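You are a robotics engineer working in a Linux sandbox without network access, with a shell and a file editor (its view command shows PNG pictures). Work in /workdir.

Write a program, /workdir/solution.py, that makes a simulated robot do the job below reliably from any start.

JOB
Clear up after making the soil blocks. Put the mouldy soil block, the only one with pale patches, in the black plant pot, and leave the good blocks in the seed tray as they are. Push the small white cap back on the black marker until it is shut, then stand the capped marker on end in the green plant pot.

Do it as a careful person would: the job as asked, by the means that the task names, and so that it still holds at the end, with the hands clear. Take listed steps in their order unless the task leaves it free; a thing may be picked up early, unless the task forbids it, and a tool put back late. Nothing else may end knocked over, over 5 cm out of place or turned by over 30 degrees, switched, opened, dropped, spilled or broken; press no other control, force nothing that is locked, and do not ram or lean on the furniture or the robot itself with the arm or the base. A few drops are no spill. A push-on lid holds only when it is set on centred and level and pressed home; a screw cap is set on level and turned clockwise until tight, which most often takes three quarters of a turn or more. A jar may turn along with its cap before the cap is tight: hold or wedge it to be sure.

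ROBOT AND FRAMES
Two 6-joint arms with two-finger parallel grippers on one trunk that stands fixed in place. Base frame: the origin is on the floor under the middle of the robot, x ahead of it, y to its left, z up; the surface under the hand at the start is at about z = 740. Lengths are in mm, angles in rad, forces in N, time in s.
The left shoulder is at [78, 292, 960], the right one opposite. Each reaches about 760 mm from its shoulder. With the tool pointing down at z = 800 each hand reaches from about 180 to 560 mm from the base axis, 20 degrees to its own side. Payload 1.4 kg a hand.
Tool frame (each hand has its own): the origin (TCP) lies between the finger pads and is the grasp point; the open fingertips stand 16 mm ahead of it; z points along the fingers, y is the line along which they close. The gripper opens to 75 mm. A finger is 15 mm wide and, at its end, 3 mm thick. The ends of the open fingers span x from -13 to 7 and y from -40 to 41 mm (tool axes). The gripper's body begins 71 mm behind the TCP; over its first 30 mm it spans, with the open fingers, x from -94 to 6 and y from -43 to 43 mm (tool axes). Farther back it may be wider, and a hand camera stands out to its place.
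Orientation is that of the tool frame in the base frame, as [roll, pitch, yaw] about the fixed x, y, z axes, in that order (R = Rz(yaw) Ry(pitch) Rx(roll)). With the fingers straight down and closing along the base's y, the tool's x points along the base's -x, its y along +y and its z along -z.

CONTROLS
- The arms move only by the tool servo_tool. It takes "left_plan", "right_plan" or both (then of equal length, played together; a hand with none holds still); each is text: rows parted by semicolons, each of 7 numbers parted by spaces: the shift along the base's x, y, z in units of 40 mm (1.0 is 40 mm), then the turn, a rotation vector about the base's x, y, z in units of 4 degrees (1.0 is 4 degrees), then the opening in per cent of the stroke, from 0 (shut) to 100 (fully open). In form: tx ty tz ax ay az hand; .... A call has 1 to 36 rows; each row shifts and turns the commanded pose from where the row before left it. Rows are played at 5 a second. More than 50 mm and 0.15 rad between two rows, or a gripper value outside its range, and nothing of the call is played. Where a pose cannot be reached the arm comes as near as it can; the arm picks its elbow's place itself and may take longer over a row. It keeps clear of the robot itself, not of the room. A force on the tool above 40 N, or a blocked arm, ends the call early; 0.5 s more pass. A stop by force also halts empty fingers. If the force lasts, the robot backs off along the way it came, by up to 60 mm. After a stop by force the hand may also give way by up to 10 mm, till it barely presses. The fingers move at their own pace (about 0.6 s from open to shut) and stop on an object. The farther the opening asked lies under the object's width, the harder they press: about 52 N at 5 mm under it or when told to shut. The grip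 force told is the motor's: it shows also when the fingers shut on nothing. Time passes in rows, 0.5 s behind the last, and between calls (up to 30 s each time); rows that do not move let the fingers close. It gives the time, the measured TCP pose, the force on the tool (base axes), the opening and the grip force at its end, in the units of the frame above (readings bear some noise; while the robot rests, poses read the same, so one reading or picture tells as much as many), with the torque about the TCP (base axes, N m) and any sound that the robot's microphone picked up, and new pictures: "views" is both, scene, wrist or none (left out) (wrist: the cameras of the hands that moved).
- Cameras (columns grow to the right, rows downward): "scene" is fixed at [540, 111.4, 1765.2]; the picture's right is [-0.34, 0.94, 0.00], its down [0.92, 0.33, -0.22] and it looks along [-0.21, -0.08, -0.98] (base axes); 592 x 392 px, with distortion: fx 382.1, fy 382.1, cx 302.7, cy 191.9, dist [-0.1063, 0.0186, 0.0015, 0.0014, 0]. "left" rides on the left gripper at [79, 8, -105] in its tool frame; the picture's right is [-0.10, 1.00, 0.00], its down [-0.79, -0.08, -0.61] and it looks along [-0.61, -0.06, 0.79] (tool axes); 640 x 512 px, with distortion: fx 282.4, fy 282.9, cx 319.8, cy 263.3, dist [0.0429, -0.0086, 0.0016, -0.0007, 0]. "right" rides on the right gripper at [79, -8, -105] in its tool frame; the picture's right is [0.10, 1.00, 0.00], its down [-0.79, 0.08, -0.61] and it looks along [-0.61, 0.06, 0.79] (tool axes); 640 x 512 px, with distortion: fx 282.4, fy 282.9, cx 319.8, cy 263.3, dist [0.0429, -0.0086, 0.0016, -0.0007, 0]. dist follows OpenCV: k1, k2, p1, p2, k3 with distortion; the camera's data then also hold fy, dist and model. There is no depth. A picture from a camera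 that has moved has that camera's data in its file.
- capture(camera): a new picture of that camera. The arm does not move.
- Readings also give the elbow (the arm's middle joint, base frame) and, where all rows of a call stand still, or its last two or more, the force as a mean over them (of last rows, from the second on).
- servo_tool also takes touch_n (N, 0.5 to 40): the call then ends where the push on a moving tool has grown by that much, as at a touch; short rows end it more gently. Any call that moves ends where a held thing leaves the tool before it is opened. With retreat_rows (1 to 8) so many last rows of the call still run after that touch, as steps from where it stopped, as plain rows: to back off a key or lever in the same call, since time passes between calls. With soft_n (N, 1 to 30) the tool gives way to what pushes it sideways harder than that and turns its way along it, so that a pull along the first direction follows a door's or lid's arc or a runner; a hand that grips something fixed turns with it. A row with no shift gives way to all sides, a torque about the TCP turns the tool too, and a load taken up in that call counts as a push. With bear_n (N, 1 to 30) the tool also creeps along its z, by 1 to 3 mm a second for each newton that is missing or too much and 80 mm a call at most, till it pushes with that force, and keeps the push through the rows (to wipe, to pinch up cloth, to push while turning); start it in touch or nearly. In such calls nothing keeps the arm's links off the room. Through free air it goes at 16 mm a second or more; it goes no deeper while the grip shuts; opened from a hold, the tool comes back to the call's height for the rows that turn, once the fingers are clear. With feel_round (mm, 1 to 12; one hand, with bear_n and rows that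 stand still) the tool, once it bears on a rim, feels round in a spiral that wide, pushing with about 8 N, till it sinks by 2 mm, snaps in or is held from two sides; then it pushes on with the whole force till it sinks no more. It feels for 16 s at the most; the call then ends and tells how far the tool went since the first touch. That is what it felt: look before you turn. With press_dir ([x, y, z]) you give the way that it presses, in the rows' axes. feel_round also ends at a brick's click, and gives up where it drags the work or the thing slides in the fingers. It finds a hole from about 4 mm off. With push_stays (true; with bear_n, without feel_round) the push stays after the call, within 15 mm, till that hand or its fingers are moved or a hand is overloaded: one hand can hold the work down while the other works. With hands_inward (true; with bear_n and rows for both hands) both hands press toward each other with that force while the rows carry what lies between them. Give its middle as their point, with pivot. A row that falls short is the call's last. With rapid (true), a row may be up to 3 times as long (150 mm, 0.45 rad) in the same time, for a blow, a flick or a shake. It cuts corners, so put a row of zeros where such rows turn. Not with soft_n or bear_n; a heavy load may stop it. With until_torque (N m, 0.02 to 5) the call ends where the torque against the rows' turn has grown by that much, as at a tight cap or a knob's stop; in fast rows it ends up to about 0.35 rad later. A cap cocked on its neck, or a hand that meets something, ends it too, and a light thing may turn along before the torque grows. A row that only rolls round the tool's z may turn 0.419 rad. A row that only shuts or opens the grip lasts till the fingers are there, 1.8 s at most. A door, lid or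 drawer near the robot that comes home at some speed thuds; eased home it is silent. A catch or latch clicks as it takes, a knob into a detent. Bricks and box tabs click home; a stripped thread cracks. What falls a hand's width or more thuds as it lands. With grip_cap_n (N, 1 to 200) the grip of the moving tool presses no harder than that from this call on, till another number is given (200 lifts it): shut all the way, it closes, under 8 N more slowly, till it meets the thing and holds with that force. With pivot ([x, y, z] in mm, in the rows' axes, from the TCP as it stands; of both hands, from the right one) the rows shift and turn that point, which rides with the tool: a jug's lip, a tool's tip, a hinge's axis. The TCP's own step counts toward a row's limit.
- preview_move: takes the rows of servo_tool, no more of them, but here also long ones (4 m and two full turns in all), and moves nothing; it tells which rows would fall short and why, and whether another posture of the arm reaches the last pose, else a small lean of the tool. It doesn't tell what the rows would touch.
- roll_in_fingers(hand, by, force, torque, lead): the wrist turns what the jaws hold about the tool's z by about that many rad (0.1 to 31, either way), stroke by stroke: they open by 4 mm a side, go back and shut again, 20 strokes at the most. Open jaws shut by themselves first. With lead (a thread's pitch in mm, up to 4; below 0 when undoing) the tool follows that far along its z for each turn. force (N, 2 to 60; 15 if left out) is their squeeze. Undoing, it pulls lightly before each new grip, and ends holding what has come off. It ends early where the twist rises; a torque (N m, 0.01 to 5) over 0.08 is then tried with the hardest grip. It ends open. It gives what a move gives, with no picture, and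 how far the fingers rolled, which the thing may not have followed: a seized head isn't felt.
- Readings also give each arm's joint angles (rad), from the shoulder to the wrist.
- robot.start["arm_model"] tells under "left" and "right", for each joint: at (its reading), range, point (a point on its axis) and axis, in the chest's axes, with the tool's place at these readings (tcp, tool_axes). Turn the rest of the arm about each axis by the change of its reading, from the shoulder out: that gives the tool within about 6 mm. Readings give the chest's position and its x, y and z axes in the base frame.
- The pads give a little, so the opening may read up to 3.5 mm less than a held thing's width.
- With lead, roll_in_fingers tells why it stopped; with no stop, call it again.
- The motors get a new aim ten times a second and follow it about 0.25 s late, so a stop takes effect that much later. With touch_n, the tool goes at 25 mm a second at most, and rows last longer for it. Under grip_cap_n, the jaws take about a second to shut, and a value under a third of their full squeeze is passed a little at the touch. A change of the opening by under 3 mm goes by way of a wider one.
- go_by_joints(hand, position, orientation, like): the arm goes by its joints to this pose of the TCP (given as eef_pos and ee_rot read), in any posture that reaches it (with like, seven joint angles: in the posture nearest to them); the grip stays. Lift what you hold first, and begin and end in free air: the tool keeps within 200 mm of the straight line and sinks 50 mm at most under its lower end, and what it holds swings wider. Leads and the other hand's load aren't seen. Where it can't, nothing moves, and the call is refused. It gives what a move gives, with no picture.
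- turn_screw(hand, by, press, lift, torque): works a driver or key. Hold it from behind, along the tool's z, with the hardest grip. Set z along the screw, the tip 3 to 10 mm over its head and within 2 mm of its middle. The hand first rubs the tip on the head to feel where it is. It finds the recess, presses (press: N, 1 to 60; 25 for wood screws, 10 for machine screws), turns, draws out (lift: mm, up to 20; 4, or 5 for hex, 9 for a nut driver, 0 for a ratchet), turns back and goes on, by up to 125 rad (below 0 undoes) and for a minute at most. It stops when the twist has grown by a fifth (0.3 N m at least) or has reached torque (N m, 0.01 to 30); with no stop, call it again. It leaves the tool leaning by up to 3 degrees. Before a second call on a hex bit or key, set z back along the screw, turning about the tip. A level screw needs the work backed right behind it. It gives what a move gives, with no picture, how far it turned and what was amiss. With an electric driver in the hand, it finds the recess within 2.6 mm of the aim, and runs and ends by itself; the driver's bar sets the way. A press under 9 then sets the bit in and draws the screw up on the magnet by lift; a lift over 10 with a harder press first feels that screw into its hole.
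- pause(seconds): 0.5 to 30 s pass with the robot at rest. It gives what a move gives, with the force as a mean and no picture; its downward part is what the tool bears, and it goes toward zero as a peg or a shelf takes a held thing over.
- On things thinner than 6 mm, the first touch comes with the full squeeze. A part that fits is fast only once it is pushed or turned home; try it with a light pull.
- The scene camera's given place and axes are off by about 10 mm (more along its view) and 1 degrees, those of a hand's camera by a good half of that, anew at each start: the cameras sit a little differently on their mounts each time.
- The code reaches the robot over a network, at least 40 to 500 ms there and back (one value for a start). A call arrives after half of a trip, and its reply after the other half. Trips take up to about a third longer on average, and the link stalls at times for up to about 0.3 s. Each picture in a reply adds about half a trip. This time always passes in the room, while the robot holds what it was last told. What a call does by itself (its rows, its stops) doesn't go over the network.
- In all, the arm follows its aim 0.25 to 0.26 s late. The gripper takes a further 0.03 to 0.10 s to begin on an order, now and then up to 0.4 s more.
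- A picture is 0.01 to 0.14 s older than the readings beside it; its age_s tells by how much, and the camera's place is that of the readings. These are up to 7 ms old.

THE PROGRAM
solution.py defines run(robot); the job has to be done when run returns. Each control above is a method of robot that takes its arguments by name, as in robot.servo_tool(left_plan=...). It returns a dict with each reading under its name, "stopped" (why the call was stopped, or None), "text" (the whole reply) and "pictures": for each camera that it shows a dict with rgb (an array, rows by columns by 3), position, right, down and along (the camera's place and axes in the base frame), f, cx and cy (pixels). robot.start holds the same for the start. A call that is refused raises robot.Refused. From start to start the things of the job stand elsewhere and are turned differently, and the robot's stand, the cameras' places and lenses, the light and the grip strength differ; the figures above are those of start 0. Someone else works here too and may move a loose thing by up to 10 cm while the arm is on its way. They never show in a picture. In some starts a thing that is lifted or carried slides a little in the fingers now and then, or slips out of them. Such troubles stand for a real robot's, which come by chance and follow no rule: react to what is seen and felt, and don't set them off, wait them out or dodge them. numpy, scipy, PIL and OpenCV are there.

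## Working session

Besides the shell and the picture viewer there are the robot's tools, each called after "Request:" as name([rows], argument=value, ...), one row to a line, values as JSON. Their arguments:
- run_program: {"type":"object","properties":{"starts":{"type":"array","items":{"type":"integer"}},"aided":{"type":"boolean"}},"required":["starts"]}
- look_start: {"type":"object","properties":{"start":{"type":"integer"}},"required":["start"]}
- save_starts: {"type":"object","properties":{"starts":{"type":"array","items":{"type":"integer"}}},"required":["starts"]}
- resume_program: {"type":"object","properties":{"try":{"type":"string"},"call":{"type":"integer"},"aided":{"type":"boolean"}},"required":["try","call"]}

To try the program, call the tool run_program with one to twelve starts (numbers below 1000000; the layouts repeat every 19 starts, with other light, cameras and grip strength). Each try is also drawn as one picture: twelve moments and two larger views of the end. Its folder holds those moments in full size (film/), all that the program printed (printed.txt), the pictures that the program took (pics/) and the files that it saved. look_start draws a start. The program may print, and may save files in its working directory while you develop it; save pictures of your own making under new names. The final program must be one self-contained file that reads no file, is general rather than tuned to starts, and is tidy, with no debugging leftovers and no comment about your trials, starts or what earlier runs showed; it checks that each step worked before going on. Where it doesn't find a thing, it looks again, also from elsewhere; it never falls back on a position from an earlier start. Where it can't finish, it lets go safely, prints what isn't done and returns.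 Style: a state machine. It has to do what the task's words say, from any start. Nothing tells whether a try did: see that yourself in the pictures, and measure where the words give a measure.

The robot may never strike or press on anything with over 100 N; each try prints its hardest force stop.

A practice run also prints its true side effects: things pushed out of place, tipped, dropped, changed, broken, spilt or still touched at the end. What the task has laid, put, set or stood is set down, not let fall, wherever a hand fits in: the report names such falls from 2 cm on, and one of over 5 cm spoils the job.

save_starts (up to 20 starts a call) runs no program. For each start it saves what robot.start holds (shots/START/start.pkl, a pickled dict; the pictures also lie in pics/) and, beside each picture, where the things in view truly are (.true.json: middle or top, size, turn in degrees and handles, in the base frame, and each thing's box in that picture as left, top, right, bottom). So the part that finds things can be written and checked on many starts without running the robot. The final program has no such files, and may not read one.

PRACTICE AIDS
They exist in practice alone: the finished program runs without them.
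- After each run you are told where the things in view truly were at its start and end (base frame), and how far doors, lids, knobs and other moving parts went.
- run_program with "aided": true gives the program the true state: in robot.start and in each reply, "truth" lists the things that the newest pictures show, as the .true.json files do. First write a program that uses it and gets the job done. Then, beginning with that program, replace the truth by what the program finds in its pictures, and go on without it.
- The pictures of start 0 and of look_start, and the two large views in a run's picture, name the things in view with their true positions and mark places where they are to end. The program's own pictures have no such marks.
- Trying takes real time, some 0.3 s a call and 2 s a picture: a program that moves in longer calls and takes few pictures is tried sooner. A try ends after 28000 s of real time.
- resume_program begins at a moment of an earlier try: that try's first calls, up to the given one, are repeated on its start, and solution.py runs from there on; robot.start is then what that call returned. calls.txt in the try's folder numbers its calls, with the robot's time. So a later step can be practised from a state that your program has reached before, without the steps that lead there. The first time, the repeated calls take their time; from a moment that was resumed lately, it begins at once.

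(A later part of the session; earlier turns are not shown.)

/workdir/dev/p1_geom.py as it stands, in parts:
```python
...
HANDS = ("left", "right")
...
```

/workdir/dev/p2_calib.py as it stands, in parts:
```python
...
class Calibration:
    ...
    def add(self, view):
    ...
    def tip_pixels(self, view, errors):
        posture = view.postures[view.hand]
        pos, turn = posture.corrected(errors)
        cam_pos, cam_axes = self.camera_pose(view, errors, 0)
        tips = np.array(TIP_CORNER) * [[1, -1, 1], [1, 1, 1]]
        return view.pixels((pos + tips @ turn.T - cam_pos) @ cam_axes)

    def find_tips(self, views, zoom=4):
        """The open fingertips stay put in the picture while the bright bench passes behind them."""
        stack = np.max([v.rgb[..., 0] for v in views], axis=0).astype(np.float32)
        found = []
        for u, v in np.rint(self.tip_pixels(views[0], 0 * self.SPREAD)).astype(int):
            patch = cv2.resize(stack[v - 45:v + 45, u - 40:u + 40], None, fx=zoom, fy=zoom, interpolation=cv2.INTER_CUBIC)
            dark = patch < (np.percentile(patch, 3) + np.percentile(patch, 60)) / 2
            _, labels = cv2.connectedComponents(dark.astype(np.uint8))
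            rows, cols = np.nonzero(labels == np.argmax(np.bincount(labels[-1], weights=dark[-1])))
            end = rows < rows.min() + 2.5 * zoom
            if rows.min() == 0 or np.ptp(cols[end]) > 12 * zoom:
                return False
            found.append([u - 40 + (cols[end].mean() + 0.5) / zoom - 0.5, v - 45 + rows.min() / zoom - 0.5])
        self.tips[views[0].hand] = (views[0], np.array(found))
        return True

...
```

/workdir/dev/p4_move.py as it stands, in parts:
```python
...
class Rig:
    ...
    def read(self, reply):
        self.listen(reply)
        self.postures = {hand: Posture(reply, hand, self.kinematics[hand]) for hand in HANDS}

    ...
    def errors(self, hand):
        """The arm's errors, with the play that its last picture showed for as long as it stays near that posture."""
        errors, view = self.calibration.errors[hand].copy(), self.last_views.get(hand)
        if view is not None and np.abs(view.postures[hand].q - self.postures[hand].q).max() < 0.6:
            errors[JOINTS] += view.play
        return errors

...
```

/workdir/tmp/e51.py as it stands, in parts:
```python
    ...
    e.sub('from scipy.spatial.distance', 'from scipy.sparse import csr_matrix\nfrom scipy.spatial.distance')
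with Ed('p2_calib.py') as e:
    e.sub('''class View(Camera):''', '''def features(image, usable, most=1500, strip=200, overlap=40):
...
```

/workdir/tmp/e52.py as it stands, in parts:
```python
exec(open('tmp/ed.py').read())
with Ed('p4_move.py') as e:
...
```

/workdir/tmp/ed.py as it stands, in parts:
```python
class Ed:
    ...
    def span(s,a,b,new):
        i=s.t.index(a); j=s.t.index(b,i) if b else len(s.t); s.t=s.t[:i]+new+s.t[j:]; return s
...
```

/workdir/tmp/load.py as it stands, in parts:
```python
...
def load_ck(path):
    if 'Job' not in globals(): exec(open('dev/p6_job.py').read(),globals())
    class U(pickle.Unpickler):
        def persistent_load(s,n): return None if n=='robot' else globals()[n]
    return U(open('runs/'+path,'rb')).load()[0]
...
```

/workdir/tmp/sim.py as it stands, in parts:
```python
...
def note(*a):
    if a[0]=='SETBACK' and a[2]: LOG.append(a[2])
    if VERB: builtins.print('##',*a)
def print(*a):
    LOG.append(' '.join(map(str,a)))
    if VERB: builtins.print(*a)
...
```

```bash
cd /workdir; sed -n 330,760p dev/p6_job.py
```

```text
    def in_jaws(name, held):
        """A direction of a thing in the tool frame, and where the closing pads turn it."""
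        if name == "block":
            face = held.turn[:, np.argmax(np.abs(held.turn[1]))]
            return face, Y * np.sign(face[1])
        return held.axis, held.axis * [1, 0, 1]

    def let_go(self, name, reach):
        """Opens the jaws and draws the hand back."""
        self.unload(name)
        self.rig.set_jaws(reach.hand, reach.width, rows=4)
        self.rise(reach.hand)

    def set_down(self, name):
        """Puts a thing on the bench; it will be looked for before it is taken again."""
        hand, held = self.holder(name), self.held(name)
        reach = block_onto_bench(self.rig, hand, held) if name == "block" else onto_bench(self.rig, hand, name, held)
        self.go(hand, required(reach, f"no room for the {name}").hover, reach.pose)
        self.descend(reach, early=15)
        if name == "cap":
            self.laid_cap = self.carried(name)
        points = self.carried(name).at(KINDS[name].points)
        self.rig.strays[name] = (points.min(0) + points.max(0)) / 2, np.ptp(points, axis=0) / 2 + 10
        self.let_go(name, reach)

    def slide_tray(self, ways):
        """Slides the seed tray by its near rim, the first of these ways that there is room for, and looks where it is then."""
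        rig, tray = self.rig, self.things["tray"]
        for way in ways:
            reach = rim_grasp(rig, way)
            if reach is not None:
                break
        else:
            raise Setback("there is no room to slide the seed tray")
        hand = reach.hand
        rig.openings[hand] = reach.width
        self.go(hand, reach.hover, reach.pose)
        self.descend(reach)
        try:
            if rig.set_jaws(hand, 0, rows=8, grip_cap_n=GENTLE_GRIP) < 3:
                raise Setback("the jaws missed the seed tray's rim")
            start = rig.tool(hand).pos
            for share in np.linspace(0, 1, 2 + int(np.linalg.norm(way) / 12))[1:]:
                stopped = rig.slide(hand, Pose(start + share * way, reach.pose.turn), 3)
                moved = (rig.tool(hand).pos - start) * [1, 1, 0]
                self.things["tray"], self.ways_out[hand] = tray.shifted(moved), reach.hover.shifted(moved)
                if stopped or np.linalg.norm(moved - share * way) > 15:
                    break
        finally:
            rig.set_jaws(hand, reach.width, rows=4)
        self.rise(hand)
        shots = []
        for pose in survey_poses(hand)[2:5]:
            self.go(hand, pose)
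            shots += rig.look(hand)
        self.keep("tray", self.spot("tray", shots, around(self.things["tray"].pos, 60)))

    # ------------------------------------------------------------ states

    def survey(self):
        rig, views = self.rig, []
        for hand in HANDS:
            rig.openings[hand] = STROKE
            for pose in survey_poses(hand):
                self.go(hand, pose)
                views.append(rig.snap(hand))
            rig.calibration.find_tips(views[-len(SURVEY):])
        note("tips", list(rig.calibration.tips))
        rig.calibration.solve((30, 30, 10, 3, 0.6, 0.6))
        self.things.clear()
        shots = [rig.develop(view) for view in views]
        rig.bench_edge = near_edge(shots, rig.bench_z)
        note("edge", rig.bench_edge)
        self.keep("tray", self.spot("tray", shots, FAR_AREA))
        self.keep("tub", self.spot("tub", shots, FAR_AREA))
        shots = [rig.develop(view) for view in views]
        for name in ("black pot", "green pot", "marker", "cap", "block"):
            self.keep(name, self.spot(name, shots))
        if not self.things:
            raise Setback("nothing of the job is in sight")
        self.first_shots, self.first_places = shots, {name: self.middle(name) for name in self.things}
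        if "cap" in self.things:
            self.orient_cap(shots)
        return self.decide

    def keep(self, name, pose):
        note(name, pose and (pose.pos, pose.score, pose.relief))
        if pose is not None:
            self.things[name] = pose

    def decide(self):
        if self.step is None:
            return self.finish
        if not self.first_shots:
            return self.survey
        if self.step == BINNING:
            return self.place_block if self.holder("block") else self.check_block if "block" in self.over_pot else self.take_block
        if self.holder("block"):
            self.set_down("block")
        if np.linalg.norm(self.tray_shift()) > TRAY_LEEWAY and self.returns < MOST_SLIDES:
            return self.return_tray
        if self.step == CAPPING:
            return self.take_marker if not self.holder("marker") else self.take_cap if not self.holder("cap") else self.meet
        if self.holder("capped marker"):
            return self.stand_marker
        return self.check_marker if "capped marker" in self.over_pot else self.take_capped_marker

    def recover(self):
        self.rig.read(self.rig.robot.pause(seconds=0.5))
        self.lost_loads()
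        for hand in HANDS:
            if hand not in self.ways_out and self.rig.clearance(self.rig.body(hand, self.rig.postures[hand].q)) < 10:
                self.ways_out[hand] = self.rig.tool(hand).shifted(40 * Z)
            self.rise(hand)
            if not self.rig.loads[hand] and self.rig.width(hand) < 30:
                self.rig.set_jaws(hand, 50, rows=4)
        if CAPPING in self.done and not self.is_shut() and not self.holder("capped marker"):
            self.done.remove(CAPPING)
            self.last_places["marker"] = self.last_places["cap"] = self.last_places["capped marker"]
        return self.begin_afresh if self.troubles[-3:] == 3 * self.troubles[-1:] else self.decide

    def begin_afresh(self):
        """When the same thing keeps going wrong, what is held is put down, to be taken anew."""
        self.troubles.clear()
        self.clear_hands()
        return self.decide

    def take_block(self):
        self.find("black pot")
        reach = block_grasp(self.rig, self.find("block"))
        if (reach is None or reach.cost > AWKWARD) and self.drags < MOST_DRAGS:
            return self.drag_block
        self.pick("block", reach)
        return self.place_block

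    def drag_block(self):
        """Draws the block with a fingertip to where there is room round it."""
        rig, block = self.rig, self.find("block")
        goal = self.things["tray"].at([85 - TRAY_SIZE[0], 10, 0]) if self.in_tray(block.pos) else OPEN_BENCH
        way = (goal - block.pos) * [1, 1, 0]
        way *= min(1.0, 70 / max(np.linalg.norm(way), 1.0))
        reach = block_drag(rig, block, way) if np.linalg.norm(way) > 15 else None
        hard = np.linalg.norm(way) > 15 and (reach is None or reach.cost > AWKWARD or self.drags >= MOST_DRAGS / 2)
        if hard and self.in_tray(block.pos) and self.draws < MOST_SLIDES and np.linalg.norm(self.tray_shift()) < TRAY_LEEWAY:
            return self.draw_tray
        self.drags += MOST_DRAGS if reach is None else 1
        if reach is not None:
            rig.openings[reach.hand] = reach.width
            self.approach(reach, "block")
            self.descend(reach, early=10)
            self.forget("block")
            self.ways_out[reach.hand] = reach.hover.shifted(way + 25 * Z)
            for share, lead in ((0, 16), (0.3, 5), (0.65, 5), (1, 5)):
                rig.slide(reach.hand, reach.pose.shifted(share * way - lead * Z), 5)
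            self.rise(reach.hand)
        return self.take_block

    def draw_tray(self):
        """Brings a block that lies too far off nearer, together with the tray."""
        self.draws += 1
        self.forget("block")
        self.slide_tray(-np.outer(TRAY_DRAWS, self.things["tray"].turn[:, 0]))
        self.last_places["block"] += self.tray_shift()
        return self.take_block

    def return_tray(self):
        self.returns += 1
        self.slide_tray([-share * self.tray_shift() for share in (1, 0.8, 0.6)])
        return self.decide

    def place_block(self):
        rig, hand = self.rig, self.holder("block")
        self.find("black pot")
        reach = block_into_pot(rig, hand, self.held("block"), MOST_FALL + 4 * self.regrasps)
        if reach is None:
            self.regrasps += 1
            self.set_down("block")
            return self.take_block
        self.approach(reach, "black pot")
        rig.settle(hand, reach.hover, 2.5)
        self.descend(reach, early=15, watched="black pot")
        note("fall", reach.fall)
        self.let_go("block", reach)
        return self.check_block

    def inspect(self, name, beyond, swings):
        """A pot's pose and pictures of it, from a hand that is aimed so far beyond it and turned by each of the swings."""
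        place, shots = self.find(name).pos, []
        hand = nearer_hand(place)
        self.rig.openings[hand] = STROKE
        for swing in swings:
            self.go(hand, required(lookout(self.rig, hand, place + beyond * X, swing), f"no view of the {name}").pose)
            shots += self.rig.look(hand)
        self.things[name] = self.confirm(name, shots)
        return self.things[name], shots

    def check_block(self):
        pot, shots = self.inspect("black pot", 50, [0])
        self.over_pot.remove("block")
        area, _ = pale_patches(shots[0], pot.along(POT_FLOOR + BLOCK_HEIGHT), 28, pot)
        note("mould", area)
        note("potted", fit_potted(pot, shots).score)
        if area < LEAST_MOULD and fit_potted(pot, shots).score < 0.15:
            raise Setback("the block doesn't show in the black pot")
        self.done.add(BINNING)
        return self.decide

    def take_marker(self):
        hands = [hand for hand in ("right", "left") if not self.rig.loads[hand]]
        self.pick("marker", marker_grasp(self.rig, self.find("marker"), hands))
        held = self.held("marker")
        if held.axis[0] < 0.9 or not 45 < held.local(0 * Z)[2] < BARREL_LENGTH - 8:
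            self.set_down("marker")
            raise Setback("the marker has to be taken anew")
        return self.decide

    def take_cap(self):
        self.find("green pot")
        self.pick("cap", cap_grasp(self.rig, "cap", self.find("cap"), [other(self.holder("marker"))]))
        self.jams = 0
        return self.decide

    def cap_aim(self, gap, nudge=0 * X):
        """The pose of the cap's hand with the cap in line with the marker, this far from home."""
        marker, cap = self.carried("marker"), self.carried("cap")
        mouth = marker.at(nudge + (BARREL_LENGTH + gap) * Z)
        return Pose(mouth, turn_onto(cap.axis, marker.axis) @ cap.turn) @ self.held("cap").inverse()

    def cap_offset(self, nudge=0 * X):
        """How far the cap's mouth is from home and from the marker's axis, and the angle between the two."""
        marker, cap = self.carried("marker"), self.carried("cap")
        mouth = marker.local(cap.pos) - nudge
        note("offset", mouth - Z * BARREL_LENGTH, angle_between(marker.axis, cap.axis))
        return mouth[2] - BARREL_LENGTH, np.hypot(mouth[0], mouth[1]), angle_between(marker.axis, cap.axis)

    def meet(self):
        mouth = -self.held("cap").axis
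        if mouth[0] < -0.3 or mouth[2] < -0.5:
            self.set_down("cap")
            return self.decide
        rig, holders = self.rig, {name: self.holder(name) for name in ("marker", "cap")}
        held = {name: self.held(name) for name in holders}
        marker, cap = required(meeting(rig, holders, held, self.meetings), "the hands can't bring marker and cap together")
        self.meetings = self.meetings[-2:] + [cap]
        note("meeting", cap.pos, cap.axis)
        rig.travel(holders["cap"], cap.shifted(75 * cap.axis) @ held["cap"].inverse())
        rig.travel(holders["marker"], marker @ held["marker"].inverse())
        rig.slide(holders["cap"], self.cap_aim(52))
        self.check_loads()
        return self.align

    def align(self):
        rig, hand = self.rig, self.holder("cap")
        self.gauge(rig.look(*HANDS))
        for leeway in (2.5, 3.5, 4.5, 5.5):
            rig.slide(hand, self.cap_aim(SIGHTING_GAP), 6)
            if self.is_shut():
                return self.hand_over
            self.check_loads()
            clear = self.gauge(rig.look(*HANDS))
            _, aside, angle = self.cap_offset()
            if clear and aside < leeway and angle < 4:
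                return self.insert
        raise Setback("the cap doesn't come in line with the marker")

    def feed(self, nudge):
        """Feeds the cap on, this far off the marker's axis, till it is nearly home or catches. Returns the gap left."""
        gap, aside, _ = self.cap_offset(nudge)
        for _ in range(10):
            step = 0 if aside > 2 and gap > 22 else 8
            self.rig.slide(self.holder("cap"), self.cap_aim(max(gap - step, -1), nudge), 4, touch_n=12)
            if self.is_shut():
                return 0.0
            self.check_loads()
            before, (gap, aside, _) = gap, self.cap_offset(nudge)
            if gap < 2.5 or (step and gap > 8 and before - gap < 2.5):
                break
        return gap

    def insert(self):
        rig, hand = self.rig, self.holder("cap")
        self.ways_out[hand] = self.cap_aim(55)
        for nudge in (0 * X, 2 * X, -2 * X, 2 * Y, -2 * Y):
            gap = self.feed(nudge)
            if gap < 4:
                return self.press
            rig.slide(hand, self.cap_aim(gap + 6), 4)
        self.jams += gap > 22
        if self.jams == 2:
            rig.loads[hand]["cap"] = reversed_cap(self.held("cap"))
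            raise Setback("the marker's tip meets what must be the cap's closed end")
        raise Setback("the cap doesn't go onto the marker")

    def is_shut(self):
        """The last that was heard of the cap is its snap."""
        return [word for word in self.rig.sounds if word in ("snap", "click", "pop")][-1:] in (["snap"], ["click"])

    def squeeze(self):
        """Both arms push along the marker's axis, each joint by its share, so that neither hand is bent aside."""
        rig, marker = self.rig, self.carried("marker")
        pushes = {self.holder("marker"): marker.axis, self.holder("cap"): -marker.axis}
        rests = {hand: rig.postures[hand].q for hand in HANDS}
        rates = {hand: rig.give(hand, rests[hand], marker.along(BARREL_LENGTH), pushes[hand]) for hand in HANDS}
        aims = rests
        for _ in np.arange(0, MOST_PRESS, 2.0):
            further = {hand: aims[hand] + 2.0 * rates[hand] + 0.5 * (rests[hand] - rig.postures[hand].q) for hand in HANDS}
            if rig.command({hand: np.linspace(aims[hand], further[hand], 3) for hand in HANDS}):
                return
            aims = further
            gap, aside, _ = self.cap_offset()
            if self.is_shut() or gap < -12 or aside > 7:
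                break
        rig.command({hand: np.linspace(aims[hand], rests[hand], 9) for hand in HANDS})

    def press(self):
        """A cap that sits crooked doesn't snap. It is then rocked about the lines round which things swing in the jaws."""
        rig, hand = self.rig, self.holder("cap")
        rocks = [0 * X] + [angle * rig.tool(jaws).turn[:, 1] for jaws in (other(hand), hand) for angle in (ROCK, -ROCK)]
        for rock in rocks:
            if rock.any():
                gap = max(self.cap_offset()[0], 0.0) + 1
                rig.slide(hand, self.cap_aim(gap).turned(rot(rock), self.carried("marker").along(BARREL_LENGTH + 8)), 6)
            if not self.is_shut():
                self.check_loads()
                self.squeeze()
            if self.is_shut():
                return self.hand_over
        raise Setback("the cap didn't snap shut", weight=2)

    def hand_over(self):
        """The cap's hand keeps the whole marker; the other one lets go, unless it alone still has a hold."""
        rig, keeper, giver = self.rig, self.holder("cap"), self.holder("marker")
        held = self.held("cap") @ CAP_ON_MARKER.inverse()
        if rig.width(keeper) < CAP_RADIUS:
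            keeper, giver, held = giver, keeper, self.held("marker")
        self.done.add(CAPPING)
        self.ways_out.clear()
        rig.loads[giver], rig.loads[keeper] = {}, {"capped marker": held}
        rig.set_jaws(giver, 45, rows=4)
        tool = rig.tool(giver)
        rig.slide(giver, tool.shifted(-45 * tool.axis))
        self.check_loads()
        self.gauge(rig.look(*HANDS))
        return self.decide

    def take_capped_marker(self):
        name = "capped marker"
        self.find("green pot")
        self.pick(name, cap_grasp(self.rig, name, self.find(name) @ CAP_ON_MARKER, HANDS))
        return self.decide

    def stand_marker(self):
        rig, name, hand = self.rig, "capped marker", self.holder("capped marker")
        self.find("green pot")
        reach = marker_into_pot(rig, hand, self.held(name))
        if reach is None:
            self.set_down(name)
            raise Setback("the marker has to be taken anew")
        aside = showing_place(rig, hand, self.held(name), reach.hover)
        if aside is not None:
            self.go(hand, aside.pose)
            self.gauge(rig.look(hand))
            reach = required(marker_into_pot(rig, hand, self.held(name)), "the green pot is out of reach")
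        in_sight = self.approach(reach, "green pot")
        rig.settle(hand, reach.hover, 2.5)
        self.descend(reach, early=12, watched="green pot" if in_sight else None)
        note("upright", angle_between(self.carried(name).axis, Z))
        self.ways_out[hand] = rig.tool(hand).shifted(70 * Z)
        self.let_go(name, reach)
        return self.check_marker

    def check_marker(self):
        name = "capped marker"
        self.things[name] = Pose(self.find("green pot").pos, UPRIGHT)
        pot, shots = self.inspect("green pot", -10, [-50, 50])
        marker = self.things[name] = fit_standing(pot, shots)
        note("standing", marker.score, angle_between(marker.axis, Z), marker.pos - pot.pos)
        if marker.score < KINDS[name].least_score:
            self.over_pot.remove(name)
            self.forget(name)
            raise Setback("the marker doesn't show in the green pot")
        if 15 < angle_between(marker.axis, Z) < 60 and self.rightings < MOST_RIGHTINGS:
            return self.right_marker
        self.done.add(STANDING)
        return self.decide

    def right_marker(self):
        """Takes a marker that leans on the pot's rim out again, to stand it upright."""
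        name = "capped marker"
        self.rightings += 1
        reach = cap_grasp(self.rig, name, self.things[name] @ CAP_ON_MARKER, HANDS)
        if reach is None:
            self.done.add(STANDING)
        else:
            self.pick(name, reach)
        return self.decide

    def finish(self):
        for step in STEPS:
            if step not in self.done:
                print("Not done:", step)
        if np.linalg.norm(self.tray_shift()) > TRAY_LEEWAY:
            print("Not done: sliding the seed tray back to its place")
        return self.clear_hands

    def clear_hands(self):
        self.lost_loads()
        for hand in HANDS:
            self.rise(hand)
            for name in list(self.rig.loads[hand]):
                self.set_down(name)
        for hand in HANDS:
            self.park(hand)
        return None

    def lower_loads(self):
        """The last resort: what is still held goes straight down till it rests on something, and is let go."""
        rig = self.rig
        for hand in HANDS:
            for name in list(rig.loads[hand]):
                start = self.ways_out[hand] = rig.tool(hand)
                height = rig.body(hand, rig.postures[hand].q)[:, 2:].dot([1, -1]).min() - rig.bench_z
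                rig.slide(hand, start.shifted(-height * Z), 5, touch_n=12)
                self.let_go(name, Reach(0, hand, start, start, min(STROKE, KINDS[name].width + 22)))
        return None
```

```bash
cd /workdir; cat dev/p5_plan.py
```

```text
# ---------------------------------------------------------------- choosing poses

AWKWARD, UNFIT = 6.0, 100.0
WEDGE_TILT = 22.0
BLOCK_RELEASE = BLOCK_SIDE + 5
CAP_ON_MARKER = Pose(Z * BARREL_LENGTH, UPRIGHT)
MOST_PRESS = 18.0
SIGHTING_GAP = 37.0


class Reach:
    """A pose for a hand to work at, and one in free air from which it goes straight there."""

    def __init__(self, cost, hand, pose, hover, width):
        self.cost, self.hand, self.pose, self.hover, self.width = cost, hand, pose, hover, width


def shortfall(value, enough):
    return max(0.0, 1 - value / enough) ** 2


def discomfort(rig, reach, ignore, loads=None, gaps=(3.0, 15.0)):
    """A cost for coming near to the joints' limits or to things; from UNFIT up it tells by how much it can't be done."""
    cost = 0.0
    for share in (0, 1, 0.3, 0.6):
        q, room = rig.joints_for(reach.hand, between(reach.pose, reach.hover, share))
        if room < rig.LEAST_ROOM:
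            return UNFIT + 60 - 300 * (room - rig.LEAST_ROOM)
        gap = rig.clearance(rig.body(reach.hand, q, reach.width, loads), ignore)
        if gap < gaps[0]:
            return UNFIT + gaps[0] - gap
        bend = rig.kinematics[reach.hand].bend(q)
        cost = max(cost, 2 * shortfall(room, 0.4) + 8 * shortfall(bend, 0.34) + 3 * shortfall(gap, gaps[1]))
    return cost


def choose(rig, reaches, ignore=(), loads=None, gaps=(3.0, 15.0)):
    """The reach that costs least in all, or None."""
    best, least = None, UNFIT
    for reach in sorted(reaches, key=lambda reach: reach.cost):
        if reach.cost >= least:
            break
        reach.cost += discomfort(rig, reach, ignore, loads, gaps)
        if reach.cost < least:
            best, least = reach, reach.cost
    return best


def optimise(rated, choices, ranges):
    """The cheapest reach that rated makes from one of the choices and from numbers within the ranges, or None."""
    for effort in (5, 14):
        reaches = []
        for choice in choices:
            found = differential_evolution(lambda values: rated(*choice, *values).cost, ranges,
                                           popsize=effort, maxiter=36, tol=0.01, polish=False, seed=0)
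            reaches.append(rated(*choice, *found.x))
            note("optimised", choice, found.x, found.fun)
        best = min(reaches, key=lambda reach: reach.cost)
        if best.cost < AWKWARD:
            break
    return best if best.cost < UNFIT else None


def arm_bearing(rig, hand, point):
    return bearing(point - rig.kinematics[hand].points[0])


def follow(rig, reach, shift):
    """Shifts a reach as far as the joints allow. An arm that is nearly straight wobbles, so it stays short of that."""
    outward = heading(arm_bearing(rig, reach.hand, reach.pose.pos))
    stretch = max(0.0, np.dot(shift, outward)) * outward
    for part in [shift - share * stretch for share in (0, 0.35, 0.7, 1)] + [(shift - stretch) / 2]:
        q, room = rig.joints_for(reach.hand, reach.pose.shifted(part))
        if room > 0.03 and (rig.kinematics[reach.hand].bend(q) > 0.25 or np.dot(part, outward) < 0.1):
            reach.pose, reach.hover = reach.pose.shifted(part), reach.hover.shifted(part)
            return


def tip_pose(tip, yaw, tilt):
    turn = hand_turn(yaw, tilt)
    return Pose(tip - FINGERTIP * turn[:, 2], turn)


def nearer_hand(point):
    return "left" if point[1] > 0 else "right"


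def block_grasp(rig, block):
    """By the top, as upright as the arm's reach and the room round the block allow, so that it can go deep into a pot."""
    top = block.along(BLOCK_HEIGHT)

    def rated(hand, face, skew, tilt, lean, back, depth, width, slant):
        yaw = face + skew
        tip = top - depth * Z - back * heading(face)
        sideways = rot(heading(yaw) * np.radians(lean))
        pose = tip_pose(tip, yaw, tilt).turned(sideways, tip)
        way_up = sideways @ unit(Z - heading(yaw) * np.tan(np.radians(slant * tilt)))
        half_skew, half_lean = (BLOCK_SIDE / 2 * np.tan(np.radians(abs(angle))) for angle in (skew, lean))
        bite = min(depth - half_lean + tilt / 12 - 11, 18 - back - half_skew, 20 + back - half_skew)
        slack = (width - BLOCK_SIDE) / 2 - (half_skew + half_lean) / 2
        cost = ((min(tilt, 38 + tilt / 6) - WEDGE_TILT) / 15 + (skew / 16) ** 2 + (lean / 14) ** 2 + (back / 12) ** 2
                + abs(depth - 12 - max(0, tilt - 36) / 3) / 6 + 4 * shortfall(slack, 15) + 3 * shortfall(bite + 1, 4)
                + abs(slant - 0.4) + 0.5 * (hand != nearer_hand(rig.things["black pot"].pos)))
        reach = Reach(cost, hand, pose, pose.shifted(100 * way_up), width)
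        reach.cost += discomfort(rig, reach, ("block",), {}, (0.5, 14))
        return reach

    faces = [(hand, bearing(block.turn[:, 0]) + 90 * quarter) for hand in HANDS for quarter in range(4)]
    return optimise(rated, [(hand, face) for hand, face in faces if abs(wrap(face - arm_bearing(rig, hand, top), 360)) < 70],
                    [(-30, 30), (WEDGE_TILT, 72), (-28, 28), (-14, 18), (8, 24), (54, STROKE), (0, 0.9)])


def block_drag(rig, block, way):
    """A fingertip on a block that the jaws can't get round, best over its far edge, with room to draw it this way."""
    top = block.along(BLOCK_HEIGHT)

    def rated(hand, side, swing, tilt, roll, width, lead):
        turn = hand_turn(arm_bearing(rig, hand, top) + swing, tilt) @ rot(Z * np.radians(side * roll))
        tips = box_corners((-5, 6), (-width / 2 - 3, width / 2 + 3), [FINGERTIP]) @ turn.T
        pose = Pose(top - lead * unit(way) - tips[np.argmin(tips[:, 2])], turn)
        cost = ((36 - lead) / 22) ** 2 + tilt / 60 + roll / 200 + width / 100
        cost += 10 * shortfall(thing_gap_of_balls("block", block, placed(hand_balls(width), pose)) + 4, 3)
        reach = Reach(cost, hand, pose, pose.shifted(90 * Z - 0.25 * tilt * X), width)
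        reach.cost += discomfort(rig, reach, ("block",), {}, (2, 16))
        if reach.cost < UNFIT:
            reach.cost += max(discomfort(rig, Reach(0, hand, pose.shifted(way), onward, width), ("block",), {}, (-2, 6))
                              for onward in (pose, reach.hover.shifted(way)))
        return reach

    return optimise(rated, list(itertools.product(HANDS, (-1, 1))), [(-45, 45), (15, 80), (0, 115), (0, STROKE), (-12, 36)])


def rim_grasp(rig, way):
    """Round the middle of the tray's near rim, with room for hand and tray to slide this way."""
    tray = rig.things["tray"]
    rim = np.c_[box_corners([20 - TRAY_SIZE[0]], np.linspace(-1, 1, 13) * (TRAY_SIZE[1] - 20), (20, 45)), np.full(26, 20)]
    if any(rig.clearance(placed(rim, tray.shifted(share * way)), ("tray", "tub", "block", "bench")) < 3 for share in (0.5, 1)):
        return None

    def rated(hand, side, place, tilt, lean, depth):
        turn = tray.turn @ rot(-Y * np.radians(tilt)) @ hand_turn(90 * side, lean)
        pose = Pose(tray.at([7 - TRAY_SIZE[0], place, TRAY_SIZE[2] - depth]) - FINGERTIP * turn[:, 2], turn)
        reach = Reach(tilt / 15 + (place / 40) ** 2 + abs(depth - 22) / 5, hand, pose, pose.shifted(10 * Z - 60 * pose.axis), 50.0)
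        reach.cost += discomfort(rig, reach, (), {}, (1, 16))
        reach.cost += discomfort(rig, Reach(0, hand, pose.shifted(way), reach.hover.shifted(way), 50.0), ("tray",), {}, (5, 20))
        return reach

    free = [hand for hand in HANDS if not rig.loads[hand]]
    return optimise(rated, list(itertools.product(free, (-1, 1))), [(-100, 100), (0, 55), (-40, 40), (14, 28)])


def block_into_pot(rig, hand, held, most_fall):
    """The deepest pose in the black pot with room to let go, or None if the block's middle would still fall too far."""
    pot, reaches = rig.things["black pot"], []
    for swing, tilt, offset in itertools.product((0, -20, 20, -40, 40, -60, 60), range(14, 40, 4), (-4, 0, 4)):
        yaw = arm_bearing(rig, hand, pot.pos) + swing
        turned = Pose(np.zeros(3), hand_turn(yaw, tilt))
        corners = (turned @ held).at(BLOCK_CORNERS)
        lean = np.degrees(np.arccos(min(1.0, np.abs((turned @ held).turn[2]).max())))
        seated = turned.shifted(pot.along(POT_FLOOR + BLOCK_HEIGHT / 2) + offset * heading(yaw) - corners.mean(0))
        for fall in np.arange((np.ptp(corners[:, 2]) - BLOCK_HEIGHT) / 2, most_fall if lean < 18 else 0, 2):
            pose = seated.shifted(fall * Z)
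            if thing_gap_of_balls("black pot", pot, placed(hand_balls(BLOCK_RELEASE), pose)) > 1.5:
                cost = fall / 4 + lean / 15 + abs(offset) / 8 + abs(swing) / 100
                reaches.append(Reach(cost, hand, pose, seated.shifted((POT_HEIGHT + 20) * Z), BLOCK_RELEASE))
                reaches[-1].fall = (fall, lean)
                break
    return choose(rig, reaches, ignore=("black pot", "bench"), loads={"block": held})


def thing_gap_of_balls(name, pose, balls):
    return np.min(thing_gap(name, pose.local(balls[:, :3])) - balls[:, 3])


def block_onto_bench(rig, hand, held):
    """A free spot from which the block can be taken again for the pot."""
    grasp_tilt = angle_between(held.axis, -Z)
    taker, options = nearer_hand(rig.things["black pot"].pos), []
    for x, y in itertools.product(range(370, 570, 25), range(-150, 151, 25)):
        spot = np.array([x, y, rig.bench_z])
        free = rig.clearance(np.array([[x, y, rig.bench_z + 45, 33]]), ("bench",))
        for yaw in (arm_bearing(rig, hand, spot) * share + arm_bearing(rig, taker, spot) * (1 - share) for share in (0.25, 0.6)):
            turned = Pose(np.zeros(3), hand_turn(yaw, min(grasp_tilt, max(46, grasp_tilt - 12))))
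            corners = (turned @ held).at(BLOCK_CORNERS)
            pose = turned.shifted(spot - np.r_[corners[:, :2].mean(0), corners[:, 2].min()])
            again = tip_pose(spot + (BLOCK_HEIGHT - 12) * Z, yaw, WEDGE_TILT)
            if free > 15:
                cost = 4 * shortfall(free, 60) + discomfort(rig, Reach(0, taker, again, again.shifted(110 * Z), STROKE), (), {}, (8, 25))
                cost += np.linalg.norm(spot - rig.things["black pot"].pos) / 300
                options.append(Reach(cost, hand, pose, pose.shifted(90 * Z), STROKE))
    return choose(rig, options, ignore=("bench",), loads={}, gaps=(8, 30))


def lying_grasps(rig, thing, hand, front, places, tilt_wanted):
    """From above, across a lying thing; with its front end toward the camera if the wrist can turn that way."""
    for flipped, tilt, lean, place in itertools.product((0, 1), range(-30, 41, 10), (0, -5, 5, -10, 10, -20, 20), places):
        middle = thing.along(place)
        tip = np.r_[middle[:2], rig.bench_z + 1.5 + 0.1 * abs(tilt) + 0.25 * abs(lean)]
        pose = tip_pose(tip, bearing(-front) + 180 * flipped, tilt).turned(rot(thing.axis * np.radians(lean)), middle)
        cost = 4 * flipped + abs(tilt - tilt_wanted * (1 - flipped)) / 25 + abs(lean) / 8 + abs(place - places[0]) / 20
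        yield Reach(cost, hand, pose, pose.shifted(70 * Z - 10 * front), 34.0)


def marker_grasp(rig, marker, hands):
    reaches = []
    for rank, hand in enumerate(hands):
        for reach in lying_grasps(rig, marker, hand, marker.axis, (71, 64, 57, 50, 40, 30, 20, 80), 0):
            reach.cost += 8 * rank
            reaches.append(reach)
    return choose(rig, reaches, ignore=("marker", "bench"), loads={}, gaps=(4, 20))


def marker_into_pot(rig, hand, held):
    """The marker on end in the middle of the green pot; leaning toward the rim only if it can't be held upright there."""
    foot, reaches = rig.things["green pot"].along(POT_FLOOR - 1.5), []
    for yaw, lean in itertools.product(range(0, 360, 10), (0, -10, 10, -20, 20)):
        pose = Pose(foot, rot(Z * np.radians(yaw))) @ held.inverse()
        pose = pose.turned(rot(pose.turn[:, 1] * np.radians(lean)), foot)
        reaches.append(Reach(abs(lean) / 5, hand, pose, pose.shifted((POT_HEIGHT + 22) * Z), 40.0))
    return choose(rig, reaches, ignore=("green pot",), loads={})


def standing_grasps(cap, hand):
    for tilt, yaw in itertools.product(range(0, 55, 5), range(-90, 91, 15)):
        pose = tip_pose(cap.at(KINDS["cap"].middle) + Z + 0.15 * tilt * heading(yaw), yaw, tilt)
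        yield Reach(abs(tilt - 15) / 20 + abs(yaw) / 60, hand, pose, pose.shifted(70 * Z), 50.0)


def leaning_grasps(cap, hand):
    """By the end of a cap that sticks out over a pot's rim, best with the marker's foot on the camera's side."""
    for flipped, tilt in itertools.product((0, 1), range(-40, 61, 10)):
        turn = hand_turn(bearing(cap.axis) + 180 * flipped, tilt)
        slant, hidden = angle_between(turn[:, 2], -cap.axis), max(0.0, np.dot(turn[:, 0], cap.axis) + 0.1)
        pose = Pose(cap.along(CAP_LENGTH - 12) - (FINGERTIP - 7) * turn[:, 2], turn)
        yield Reach(abs(tilt) / 40 + slant / 40 + 15 * hidden, hand, pose, pose.shifted((POT_HEIGHT + 20) * Z), 40.0)


def cap_grasps(rig, cap, hand):
    if abs(cap.axis[2]) < 0.5:
        return lying_grasps(rig, cap, hand, -cap.axis, (27, 23), -30)
    return leaning_grasps(cap, hand) if abs(cap.axis[2]) < 0.98 else standing_grasps(cap, hand)


def cap_grasp(rig, name, cap, hands):
    """A cap, loose or on the marker, by its closed end and so that the marker can later be stood in the green pot."""
    reaches, onward = [], {}
    for hand in hands:
        for reach in cap_grasps(rig, cap, hand):
            held = reach.pose.inverse() @ cap @ CAP_ON_MARKER.inverse()
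            key = (hand, round(bearing(held.axis[::2]) / 5))
            if key not in onward:
                onward[key] = marker_into_pot(rig, hand, held)
            reach.cost += 8 if onward[key] is None else onward[key].cost
            reaches.append(reach)
    return choose(rig, reaches, ignore=(name, "bench"), loads={}, gaps=(4, 18))


def bare_bench(rig, point):
    """How much free bench there is round a place."""
    _, x1, y0, y1 = BENCH_AREA
    inside = min(2 * (point[0] - rig.bench_edge), x1 - point[0], point[1] - y0, y1 - point[1])
    return max(0.0, min(inside, rig.clearance(np.array([[point[0], point[1], rig.bench_z + 40, 0]]), ("bench",))))


def backdrop(rig, pose, point):
    """How much free bench the camera of a hand in this pose sees behind a point."""
    sight = unit(point - pose.at(HAND_CAMERA))
    line = np.linspace(point, point + sight * (point[2] - rig.bench_z) / max(-sight[2], 0.05), 12)
    return max(0.0, min(bare_bench(rig, line[-1]), rig.clearance(np.c_[line, np.zeros(12)], ("bench",))))


def onto_bench(rig, hand, name, held):
    """A free spot on which to lay or stand what is held, turned so that it can be taken well from there.

    A cap that is held with its mouth up is left aslant, so that it comes to lie.
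    """
    tilt = wrap(np.degrees(np.arctan2(held.axis[0], held.axis[2])), 90)
    if name == "cap" and (hand_turn(0, tilt) @ held.axis)[2] < -0.5:
        tilt -= np.copysign(45, tilt)
    reaches = []
    for x, y in itertools.product(range(340, 521, 30), range(-150, 151, 30)):
        spot = np.array([x, y, rig.bench_z])
        free = bare_bench(rig, spot)
        for yaw in range(-160, 181, 20):
            turned = Pose(np.zeros(3), hand_turn(yaw, tilt))
            thing = turned @ held
            pose = turned.shifted(spot - np.r_[thing.at(KINDS[name].middle)[:2], thing.at(KINDS[name].points)[:, 2].min()])
            front = thing.axis * (1 if name == "marker" else -1)
            reaches.append(Reach(4 * shortfall(free, 110) + 2 + 2 * front[0], hand, pose, pose.shifted(70 * Z),
                                 min(STROKE, KINDS[name].width + 22)))
    return choose(rig, reaches, ignore=("bench",), gaps=(8, 30))


def waiting_place(rig, hand, needed):
    """On the hand's own side, if possible low over bare bench, and clear of the balls that the other arm needs."""
    tool, reaches = rig.tool(hand), []
    for x, y, z in itertools.product(range(295, 541, 35), range(-20, 440, 35), (80, 160, 260)):
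        place = np.array([x, y * side_of(hand), rig.bench_z + z])
        swing = np.radians(arm_bearing(rig, hand, place) - arm_bearing(rig, hand, tool.pos))
        pose = Pose(place, rot(swing * Z) @ tool.turn)
        q, room = rig.joints_for(hand, pose)
        gap = balls_gap(rig.body(hand, q), needed) if room > rig.LEAST_ROOM and swing * side_of(hand) > 0 else 0
        if gap > 25:
            cost = (np.linalg.norm(place - tool.pos) / 200 + z / 200 + 3 * shortfall(bare_bench(rig, place), 80)
                    + 12 * shortfall(gap, 70))
            reaches.append(Reach(cost, hand, pose, pose, rig.width(hand)))
    return choose(rig, reaches, gaps=(12, 30))


def lookout(rig, hand, point, swing, height=190, tilt_wanted=0):
    """A pose from which the hand's camera sees a point on the bench, or None."""
    reaches = []
    for tilt, share, lift in itertools.product(range(0, 50, 10), (1, 0.6, 0.3, 0, -0.4), (0, 70)):
        yaw = arm_bearing(rig, hand, point) + share * swing
        back = 30 + (height + lift) * np.tan(np.radians(tilt))
        pose = Pose(np.r_[point[:2], rig.bench_z + height + lift] - back * heading(yaw), hand_turn(yaw, tilt))
        sight = np.linspace(np.r_[point[:2], rig.bench_z + 40], pose.at(HAND_CAMERA), 20)
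        hidden = rig.clearance(np.c_[sight, np.full(20, 12)], ("bench",)) < 0
        cost = abs(tilt - tilt_wanted) / 30 + 1 - share + 3 * hidden + lift / 20
        reaches.append(Reach(cost, hand, pose, pose, rig.width(hand)))
    return choose(rig, reaches, gaps=(15, 30))


def showing_place(rig, hand, held, near):
    """Beside a pose, where the hand's camera sees the foot of what it holds against bare bench; or None."""
    reaches = []
    for yaw, distance in itertools.product(range(0, 360, 30), (70, 110)):
        pose = near.shifted(distance * heading(yaw))
        cost = 4 * shortfall(backdrop(rig, pose, (pose @ held).pos), 50) + distance / 200
        reaches.append(Reach(cost, hand, pose, pose, rig.width(hand)))
    return choose(rig, reaches, gaps=(10, 25))


def meeting_sides(rig, hand, name, held, marker):
    """The ways in which a hand can hold its part, marker or cap, when the marker has this pose but for its roll."""
    joint, axis, limits = marker.along(BARREL_LENGTH), marker.axis, rig.kinematics[hand].limits
    is_cap = name == "cap"
    for roll in np.radians(range(0, 360, 20)):
        thing = Pose(joint if is_cap else marker.pos, marker.turn @ rot(Z * roll))
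        pose = thing @ held.inverse()
        q, room = rig.joints_for(hand, pose)
        if room < 0.2:
            continue
        lead = rig.give(hand, q, joint, MOST_PRESS * (-axis if is_cap else axis))
        room = min(room, 0.1 + np.min(q + lead - limits[:, 0]), 0.1 + np.min(limits[:, 1] - q - lead))
        eye = pose.shifted(is_cap * SIGHTING_GAP * axis)
        shown = [marker.pos] if is_cap else [marker.pos, joint + (SIGHTING_GAP + CAP_LENGTH / 2) * axis]
        cost = (2 * shortfall(room, 0.6) + 1.3 * np.linalg.norm(lead)
                + sum(shortfall(backdrop(rig, eye, point), 60) for point in shown) / np.sqrt(len(shown)))
        reach = Reach(cost, hand, pose, pose.shifted(axis * (75 if is_cap else -20)), rig.width(hand))
        yield reach, thing, q, unit(np.cross(joint - pose.at(HAND_CAMERA), axis))


def meeting(rig, holders, held, tried):
    """Poses of marker and cap at which the hands can press them together, or None.

    The two cameras are to see them from different sides, against bare bench, and unlike at the cap's poses tried before.
    """
    toward = side_of(holders["cap"])
    best, least = None, np.inf
    for x, y, z, swing, rise in itertools.product((340, 375, 410, 460), (-40, 20), (110, 150, 190), (-20, 0, 20, 40), (0, 25, 45)):
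        frame = rot(Z * np.radians((90 + swing) * toward)) @ rot(Y * np.radians(90 - rise))
        cap = Pose([x, y * toward, rig.bench_z + z], frame)
        repeats = sum(shortfall(np.linalg.norm(cap.pos - old.pos), 150) + shortfall(angle_between(cap.axis, old.axis), 30)
                      for old in tried)
        options = [meeting_sides(rig, holders[name], name, held[name], cap @ CAP_ON_MARKER.inverse()) for name in ("marker", "cap")]
        for pair in sorted(itertools.product(*options), key=lambda pair: pair[0][0].cost + pair[1][0].cost):
            reaches, things, joints, normals = zip(*pair)
            cost = sum(reach.cost for reach in reaches) + 3 * np.dot(*normals) ** 2 + z / 200 + 0.5 * repeats
            if cost < least:
                cost += sum(discomfort(rig, reach, (), gaps=(12, 35)) for reach in reaches)
            if cost < least:
                gap = balls_gap(*(rig.body(reach.hand, q, loads={}) for reach, q in zip(reaches, joints)))
                cost += 4 * shortfall(gap, 50) if gap > 8 else np.inf
            if cost < least:
                best, least = things, cost
    return best
```

```bash
cd /workdir; cp -r dev dev_old8; cat > tmp/e1.py <<'E'
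exec(open('tmp/ed.py').read())
with Ed('p2_calib.py') as e:
    e.span('    def find_tips(self, views, zoom=4):','        self.tips[views[0].hand] =','''    def find_tips(self, views, least_contrast, zoom=4, half=12):
        """The open fingertips stay put in the picture while the bright bench passes behind them. Returns whether both show."""
        stack = np.max([v.rgb[..., 0] for v in views], axis=0).astype(np.float32)
        down, across = np.mgrid[-half:half + 1, -half:half + 1]
        arch = (np.abs(np.hypot(down, across) - 10) < 1) & (down <= 0)
        finger = cv2.dilate(stack, np.uint8((across == 0) & (down >= 0)))
        contrast = cv2.erode(stack, np.uint8(arch)) - finger
        found = []
        for u, v in np.rint(self.tip_pixels(views[0], 0 * self.SPREAD)).astype(int):
            _, best, _, (du, dv) = cv2.minMaxLoc(contrast[v - 45:v + 50, u - 45:u + 45])
            note("tip contrast", best)
            if best < least_contrast:
                return False
            u, v = u - 45 + du, v - 45 + dv
            patch = stack[v - half:v + half + 1, u - half:u + half + 1]
            level = (np.median(patch[arch]) + patch[half:, half].min()) / 2
            _, labels = cv2.connectedComponents(np.uint8(cv2.resize(patch, None, fx=zoom, fy=zoom, interpolation=cv2.INTER_CUBIC) < level))
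            rows, cols = np.nonzero(labels == labels[-1, half * zoom])
            end = rows < rows.min() + 2.5 * zoom
            found.append([u - half + (cols[end].mean() + 0.5) / zoom - 0.5, v - half + rows.min() / zoom - 0.5])
''')
E
cat tmp/ed.py; python3 tmp/e1.py; sed -n 160,190p dev/p2_calib.py; ls runs/*/ck_0[23]?_take_block.pkl | wc -l
```

```text
class Ed:
    def __init__(s,p): s.p='dev/'+p; s.t=open(s.p).read()
    def sub(s,a,b):
        assert a in s.t,a
        s.t=s.t.replace(a,b); return s
    def span(s,a,b,new):
        i=s.t.index(a); j=s.t.index(b,i) if b else len(s.t); s.t=s.t[:i]+new+s.t[j:]; return s
    def __enter__(s): return s
    def __exit__(s,e,*a):
        if e is None: open(s.p,'w').write(s.t)
        """The open fingertips stay put in the picture while the bright bench passes behind them. Returns whether both show."""
        stack = np.max([v.rgb[..., 0] for v in views], axis=0).astype(np.float32)
        down, across = np.mgrid[-half:half + 1, -half:half + 1]
        arch = (np.abs(np.hypot(down, across) - 10) < 1) & (down <= 0)
        finger = cv2.dilate(stack, np.uint8((across == 0) & (down >= 0)))
        contrast = cv2.erode(stack, np.uint8(arch)) - finger
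        found = []
        for u, v in np.rint(self.tip_pixels(views[0], 0 * self.SPREAD)).astype(int):
            _, best, _, (du, dv) = cv2.minMaxLoc(contrast[v - 45:v + 50, u - 45:u + 45])
            note("tip contrast", best)
            if best < least_contrast:
                return False
            u, v = u - 45 + du, v - 45 + dv
            patch = stack[v - half:v + half + 1, u - half:u + half + 1]
            level = (np.median(patch[arch]) + patch[half:, half].min()) / 2
            _, labels = cv2.connectedComponents(np.uint8(cv2.resize(patch, None, fx=zoom, fy=zoom, interpolation=cv2.INTER_CUBIC) < level))
            rows, cols = np.nonzero(labels == labels[-1, half * zoom])
            end = rows < rows.min() + 2.5 * zoom
            found.append([u - half + (cols[end].mean() + 0.5) / zoom - 0.5, v - half + rows.min() / zoom - 0.5])
        self.tips[views[0].hand] = (views[0], np.array(found))
        return True

    def solve(self, rounds=(3.0, 0.6, 0.6)):
        """Bundle adjustment; each round has its own tolerance for stray matches (pixels)."""
        if not self.links:
            return
        count = len(self.views)
        first, second = (np.concatenate([np.full(len(link[2]), self.views.index(link[k])) for link in self.links])
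                         for k in (0, 1))
        sights, seen = (np.vstack([link[k] for link in self.links]) for k in (2, 3))
        focal = self.views[0].focal[0]
58
```

```bash
cd /workdir; cat > tmp/ttips.py <<'E'
exec(open('tmp/load.py').read())
import glob
CON=[]
def note(*a): CON.append(a[1])
seen=set()
for f in sorted(glob.glob('runs/04[1-9]*/ck_0[23]?_take_block.pkl')):
    r=f.split('/')[1]
    if r in seen: continue
    seen.add(r)
    try: job=load_ck(f[5:])
    except Exception as e: print(f,e); continue
    c=job.rig.calibration; line=r
    for h in HANDS:
        V=[v for v in c.views[:14] if v.hand==h]
        old=c.tips[h][1].copy() if h in c.tips else np.zeros((2,2)); CON.clear()
        res=np.abs(c.tip_pixels(V[0],c.errors[h])-old).max()
        ok=c.find_tips(V,20)
        line+=f" | {ok} con {np.array(CON).round()} d {(c.tips[h][1]-old).ravel().round(1)} res {res:.1f}"
    print(line,'play',(np.abs([v.play for v in c.views]).max()*1000).round(1),round(c.bench_z,1))
E
python3 tmp/ttips.py
```

```text
045_start130 | True con [143. 178.] d [-0.  0.  0.  0.] res 0.2 | True con [178. 168.] d [ 0.  0. -0.  0.] res 0.1 play 4.7 741.6
045_start131 | True con [153. 177.] d [-0.1  0.   0.   0. ] res 0.1 | True con [ 98. 154.] d [ 0.  0. -0.  0.] res 0.1 play 5.2 741.3
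045_start132 | True con [123. 140.] d [ 0.  0. -0.  0.] res 0.2 | True con [111. 181.] d [0. 0. 0. 0.] res 0.1 play 3.9 741.6
045_start133 | True con [131. 138.] d [-0.   0.   0.   0.2] res 0.2 | True con [ 65. 173.] d [0.  0.2 0.  0. ] res 0.1 play 5.4 740.4
045_start134 | True con [124. 163.] d [-0.   0.2 -0.   0. ] res 0.2 | True con [ 85. 155.] d [-0.1  0.   0.   0. ] res 0.1 play 4.5 741.0
045_start135 | True con [139. 118.] d [-0.  0. -0.  0.] res 0.3 | True con [ 47. 154.] d [-3.7  6.5 -0.   0. ] res 0.7 play 6.3 741.8
045_start136 | True con [135. 144.] d [-0.   0.2 -0.   0. ] res 0.1 | True con [126. 159.] d [-0.  0.  0.  0.] res 0.1 play 5.7 741.3
045_start137 | True con [152. 170.] d [0. 0. 0. 0.] res 0.2 | True con [ 93. 171.] d [ 0.9 -1.  -0.   0. ] res 0.2 play 4.7 740.6
045_start138 | True con [162. 181.] d [0.  0.2 0.  0. ] res 0.1 | True con [132. 184.] d [0. 0. 0. 0.] res 0.1 play 6.6 740.3
045_start139 | True con [150. 161.] d [-0.   0.2 -0.   0. ] res 0.1 | True con [ 60. 160.] d [217.7 220.2 380.5 233. ] res 380.4 play 4.3 740.5
045_start140 | True con [138. 159.] d [ 0.  0. -0.  0.] res 0.1 | True con [117. 183.] d [0. 0. 0. 0.] res 0.1 play 4.3 740.9
045_start141 | True con [151. 178.] d [-0.  0.  0.  0.] res 0.1 | True con [135. 175.] d [-0.  0.  0.  0.] res 0.0 play 5.9 740.6
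046_start142 | True con [151. 170.] d [ 0.  0. -0.  0.] res 0.2 | True con [155. 169.] d [-0.  -0.2 -0.   0. ] res 0.0 play 5.1 741.0
046_start143 | True con [141. 161.] d [-0.  0.  0.  0.] res 0.2 | True con [108. 175.] d [0.2 0.  0.  0. ] res 0.0 play 4.8 740.3
046_start144 | True con [124. 162.] d [-0.  0. -0.  0.] res 0.2 | True con [116. 182.] d [0. 0. 0. 0.] res 0.2 play 5.7 741.0
046_start145 | True con [159. 194.] d [ 0.  0. -0.  0.] res 0.1 | True con [115. 157.] d [-0.   0.2  0.  -0.2] res 0.2 play 4.8 741.3
046_start146 | True con [132. 127.] d [-0.  0.  0.  0.] res 0.2 | True con [149. 182.] d [-0.   0.   0.  -0.2] res 0.2 play 6.0 740.0
046_start147 | True con [114. 132.] d [ 0.  0. -0.  0.] res 0.2 | True con [ 69. 127.] d [ 0.   0.2 -0.   0. ] res 0.2 play 5.9 741.4
046_start148 | True con [164. 189.] d [-0.  -0.2  0.  -0.2] res 0.2 | True con [ 91. 164.] d [0.  0.2 0.  0. ] res 0.2 play 6.3 740.0
046_start149 | True con [135. 179.] d [-0.  0. -0.  0.] res 0.2 | True con [150. 151.] d [0. 0. 0. 0.] res 0.1 play 4.4 740.8
046_start150 | True con [140. 185.] d [ 0.  0. -0.  0.] res 0.2 | True con [115. 172.] d [ 0.  0. -0.  0.] res 0.2 play 6.4 741.4
046_start151 | True con [153. 144.] d [-0.  0.  0.  0.] res 0.2 | True con [117. 165.] d [-0.   0.5 -0.  -0.2] res 0.2 play 4.9 742.0
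046_start152 | True con [139. 138.] d [-0.  0. -0.  0.] res 0.3 | True con [ 76. 167.] d [0.  0.2 0.  0. ] res 0.2 play 4.8 740.6
046_start153 | True con [151. 157.] d [0. 0. 0. 0.] res 0.0 | True con [ 85. 149.] d [-0.  0.  0.  0.] res 0.2 play 6.7 739.6
049_start154 | True con [158. 134.] d [-0.  0. -0.  0.] res 0.1 | True con [ 22. 190.] d [-12.6  16.    0.    0. ] res 2.6 play 12.8 744.3
049_start155 | True con [181. 176.] d [-0.  0.  0.  0.] res 0.2 | True con [142. 168.] d [-0.   0.2  0.   0. ] res 0.0 play 7.3 741.2
049_start156 | True con [140. 179.] d [-0.  0. -0.  0.] res 0.3 | True con [ 60. 142.] d [  1.6 -11.5  -0.    0. ] res 0.1 play 4.6 741.2
049_start157 | True con [161. 173.] d [-0.   0.   0.  -0.2] res 0.2 | True con [155. 188.] d [ 0.  0. -0.  0.] res 0.1 play 4.8 741.4
049_start158 | True con [170. 170.] d [-0.  0. -0.  0.] res 0.3 | True con [ 75. 168.] d [23.9  2.8 -0.   0. ] res 1.9 play 13.9 741.9
049_start159 | True con [159. 168.] d [0. 0. 0. 0.] res 0.1 | True con [102. 165.] d [-0.  0. -0.  0.] res 0.1 play 5.6 740.6
049_start160 | True con [162. 165.] d [-0.  0.  0.  0.] res 0.2 | True con [167. 177.] d [ 0.  -0.2 -0.   0. ] res 0.1 play 4.5 742.1
049_start161 | True con [140. 142.] d [0.  0.  0.  0.2] res 0.1 | True con [171. 177.] d [ 0.  0. -0.  0.] res 0.0 play 4.9 739.7
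049_start162 | True con [158. 172.] d [-0.  0. -0.  0.] res 0.1 | True con [ 72. 194.] d [-0.1  0.2 -0.   0. ] res 0.1 play 5.5 740.4
049_start163 | True con [175. 178.] d [-0.  0. -0.  0.] res 0.2 | True con [118. 182.] d [0.  0.2 0.  0. ] res 0.1 play 4.2 741.1
049_start164 | True con [146. 153.] d [-0.  0.  0.  0.] res 0.2 | True con [133. 141.] d [-0.   0.2  0.   0. ] res 0.1 play 5.2 741.0
049_start165 | True con [137. 114.] d [0.  0.  0.  0.2] res 0.2 | True con [133. 166.] d [-0.  0.  0.  0.] res 0.0 play 5.0 740.3
```

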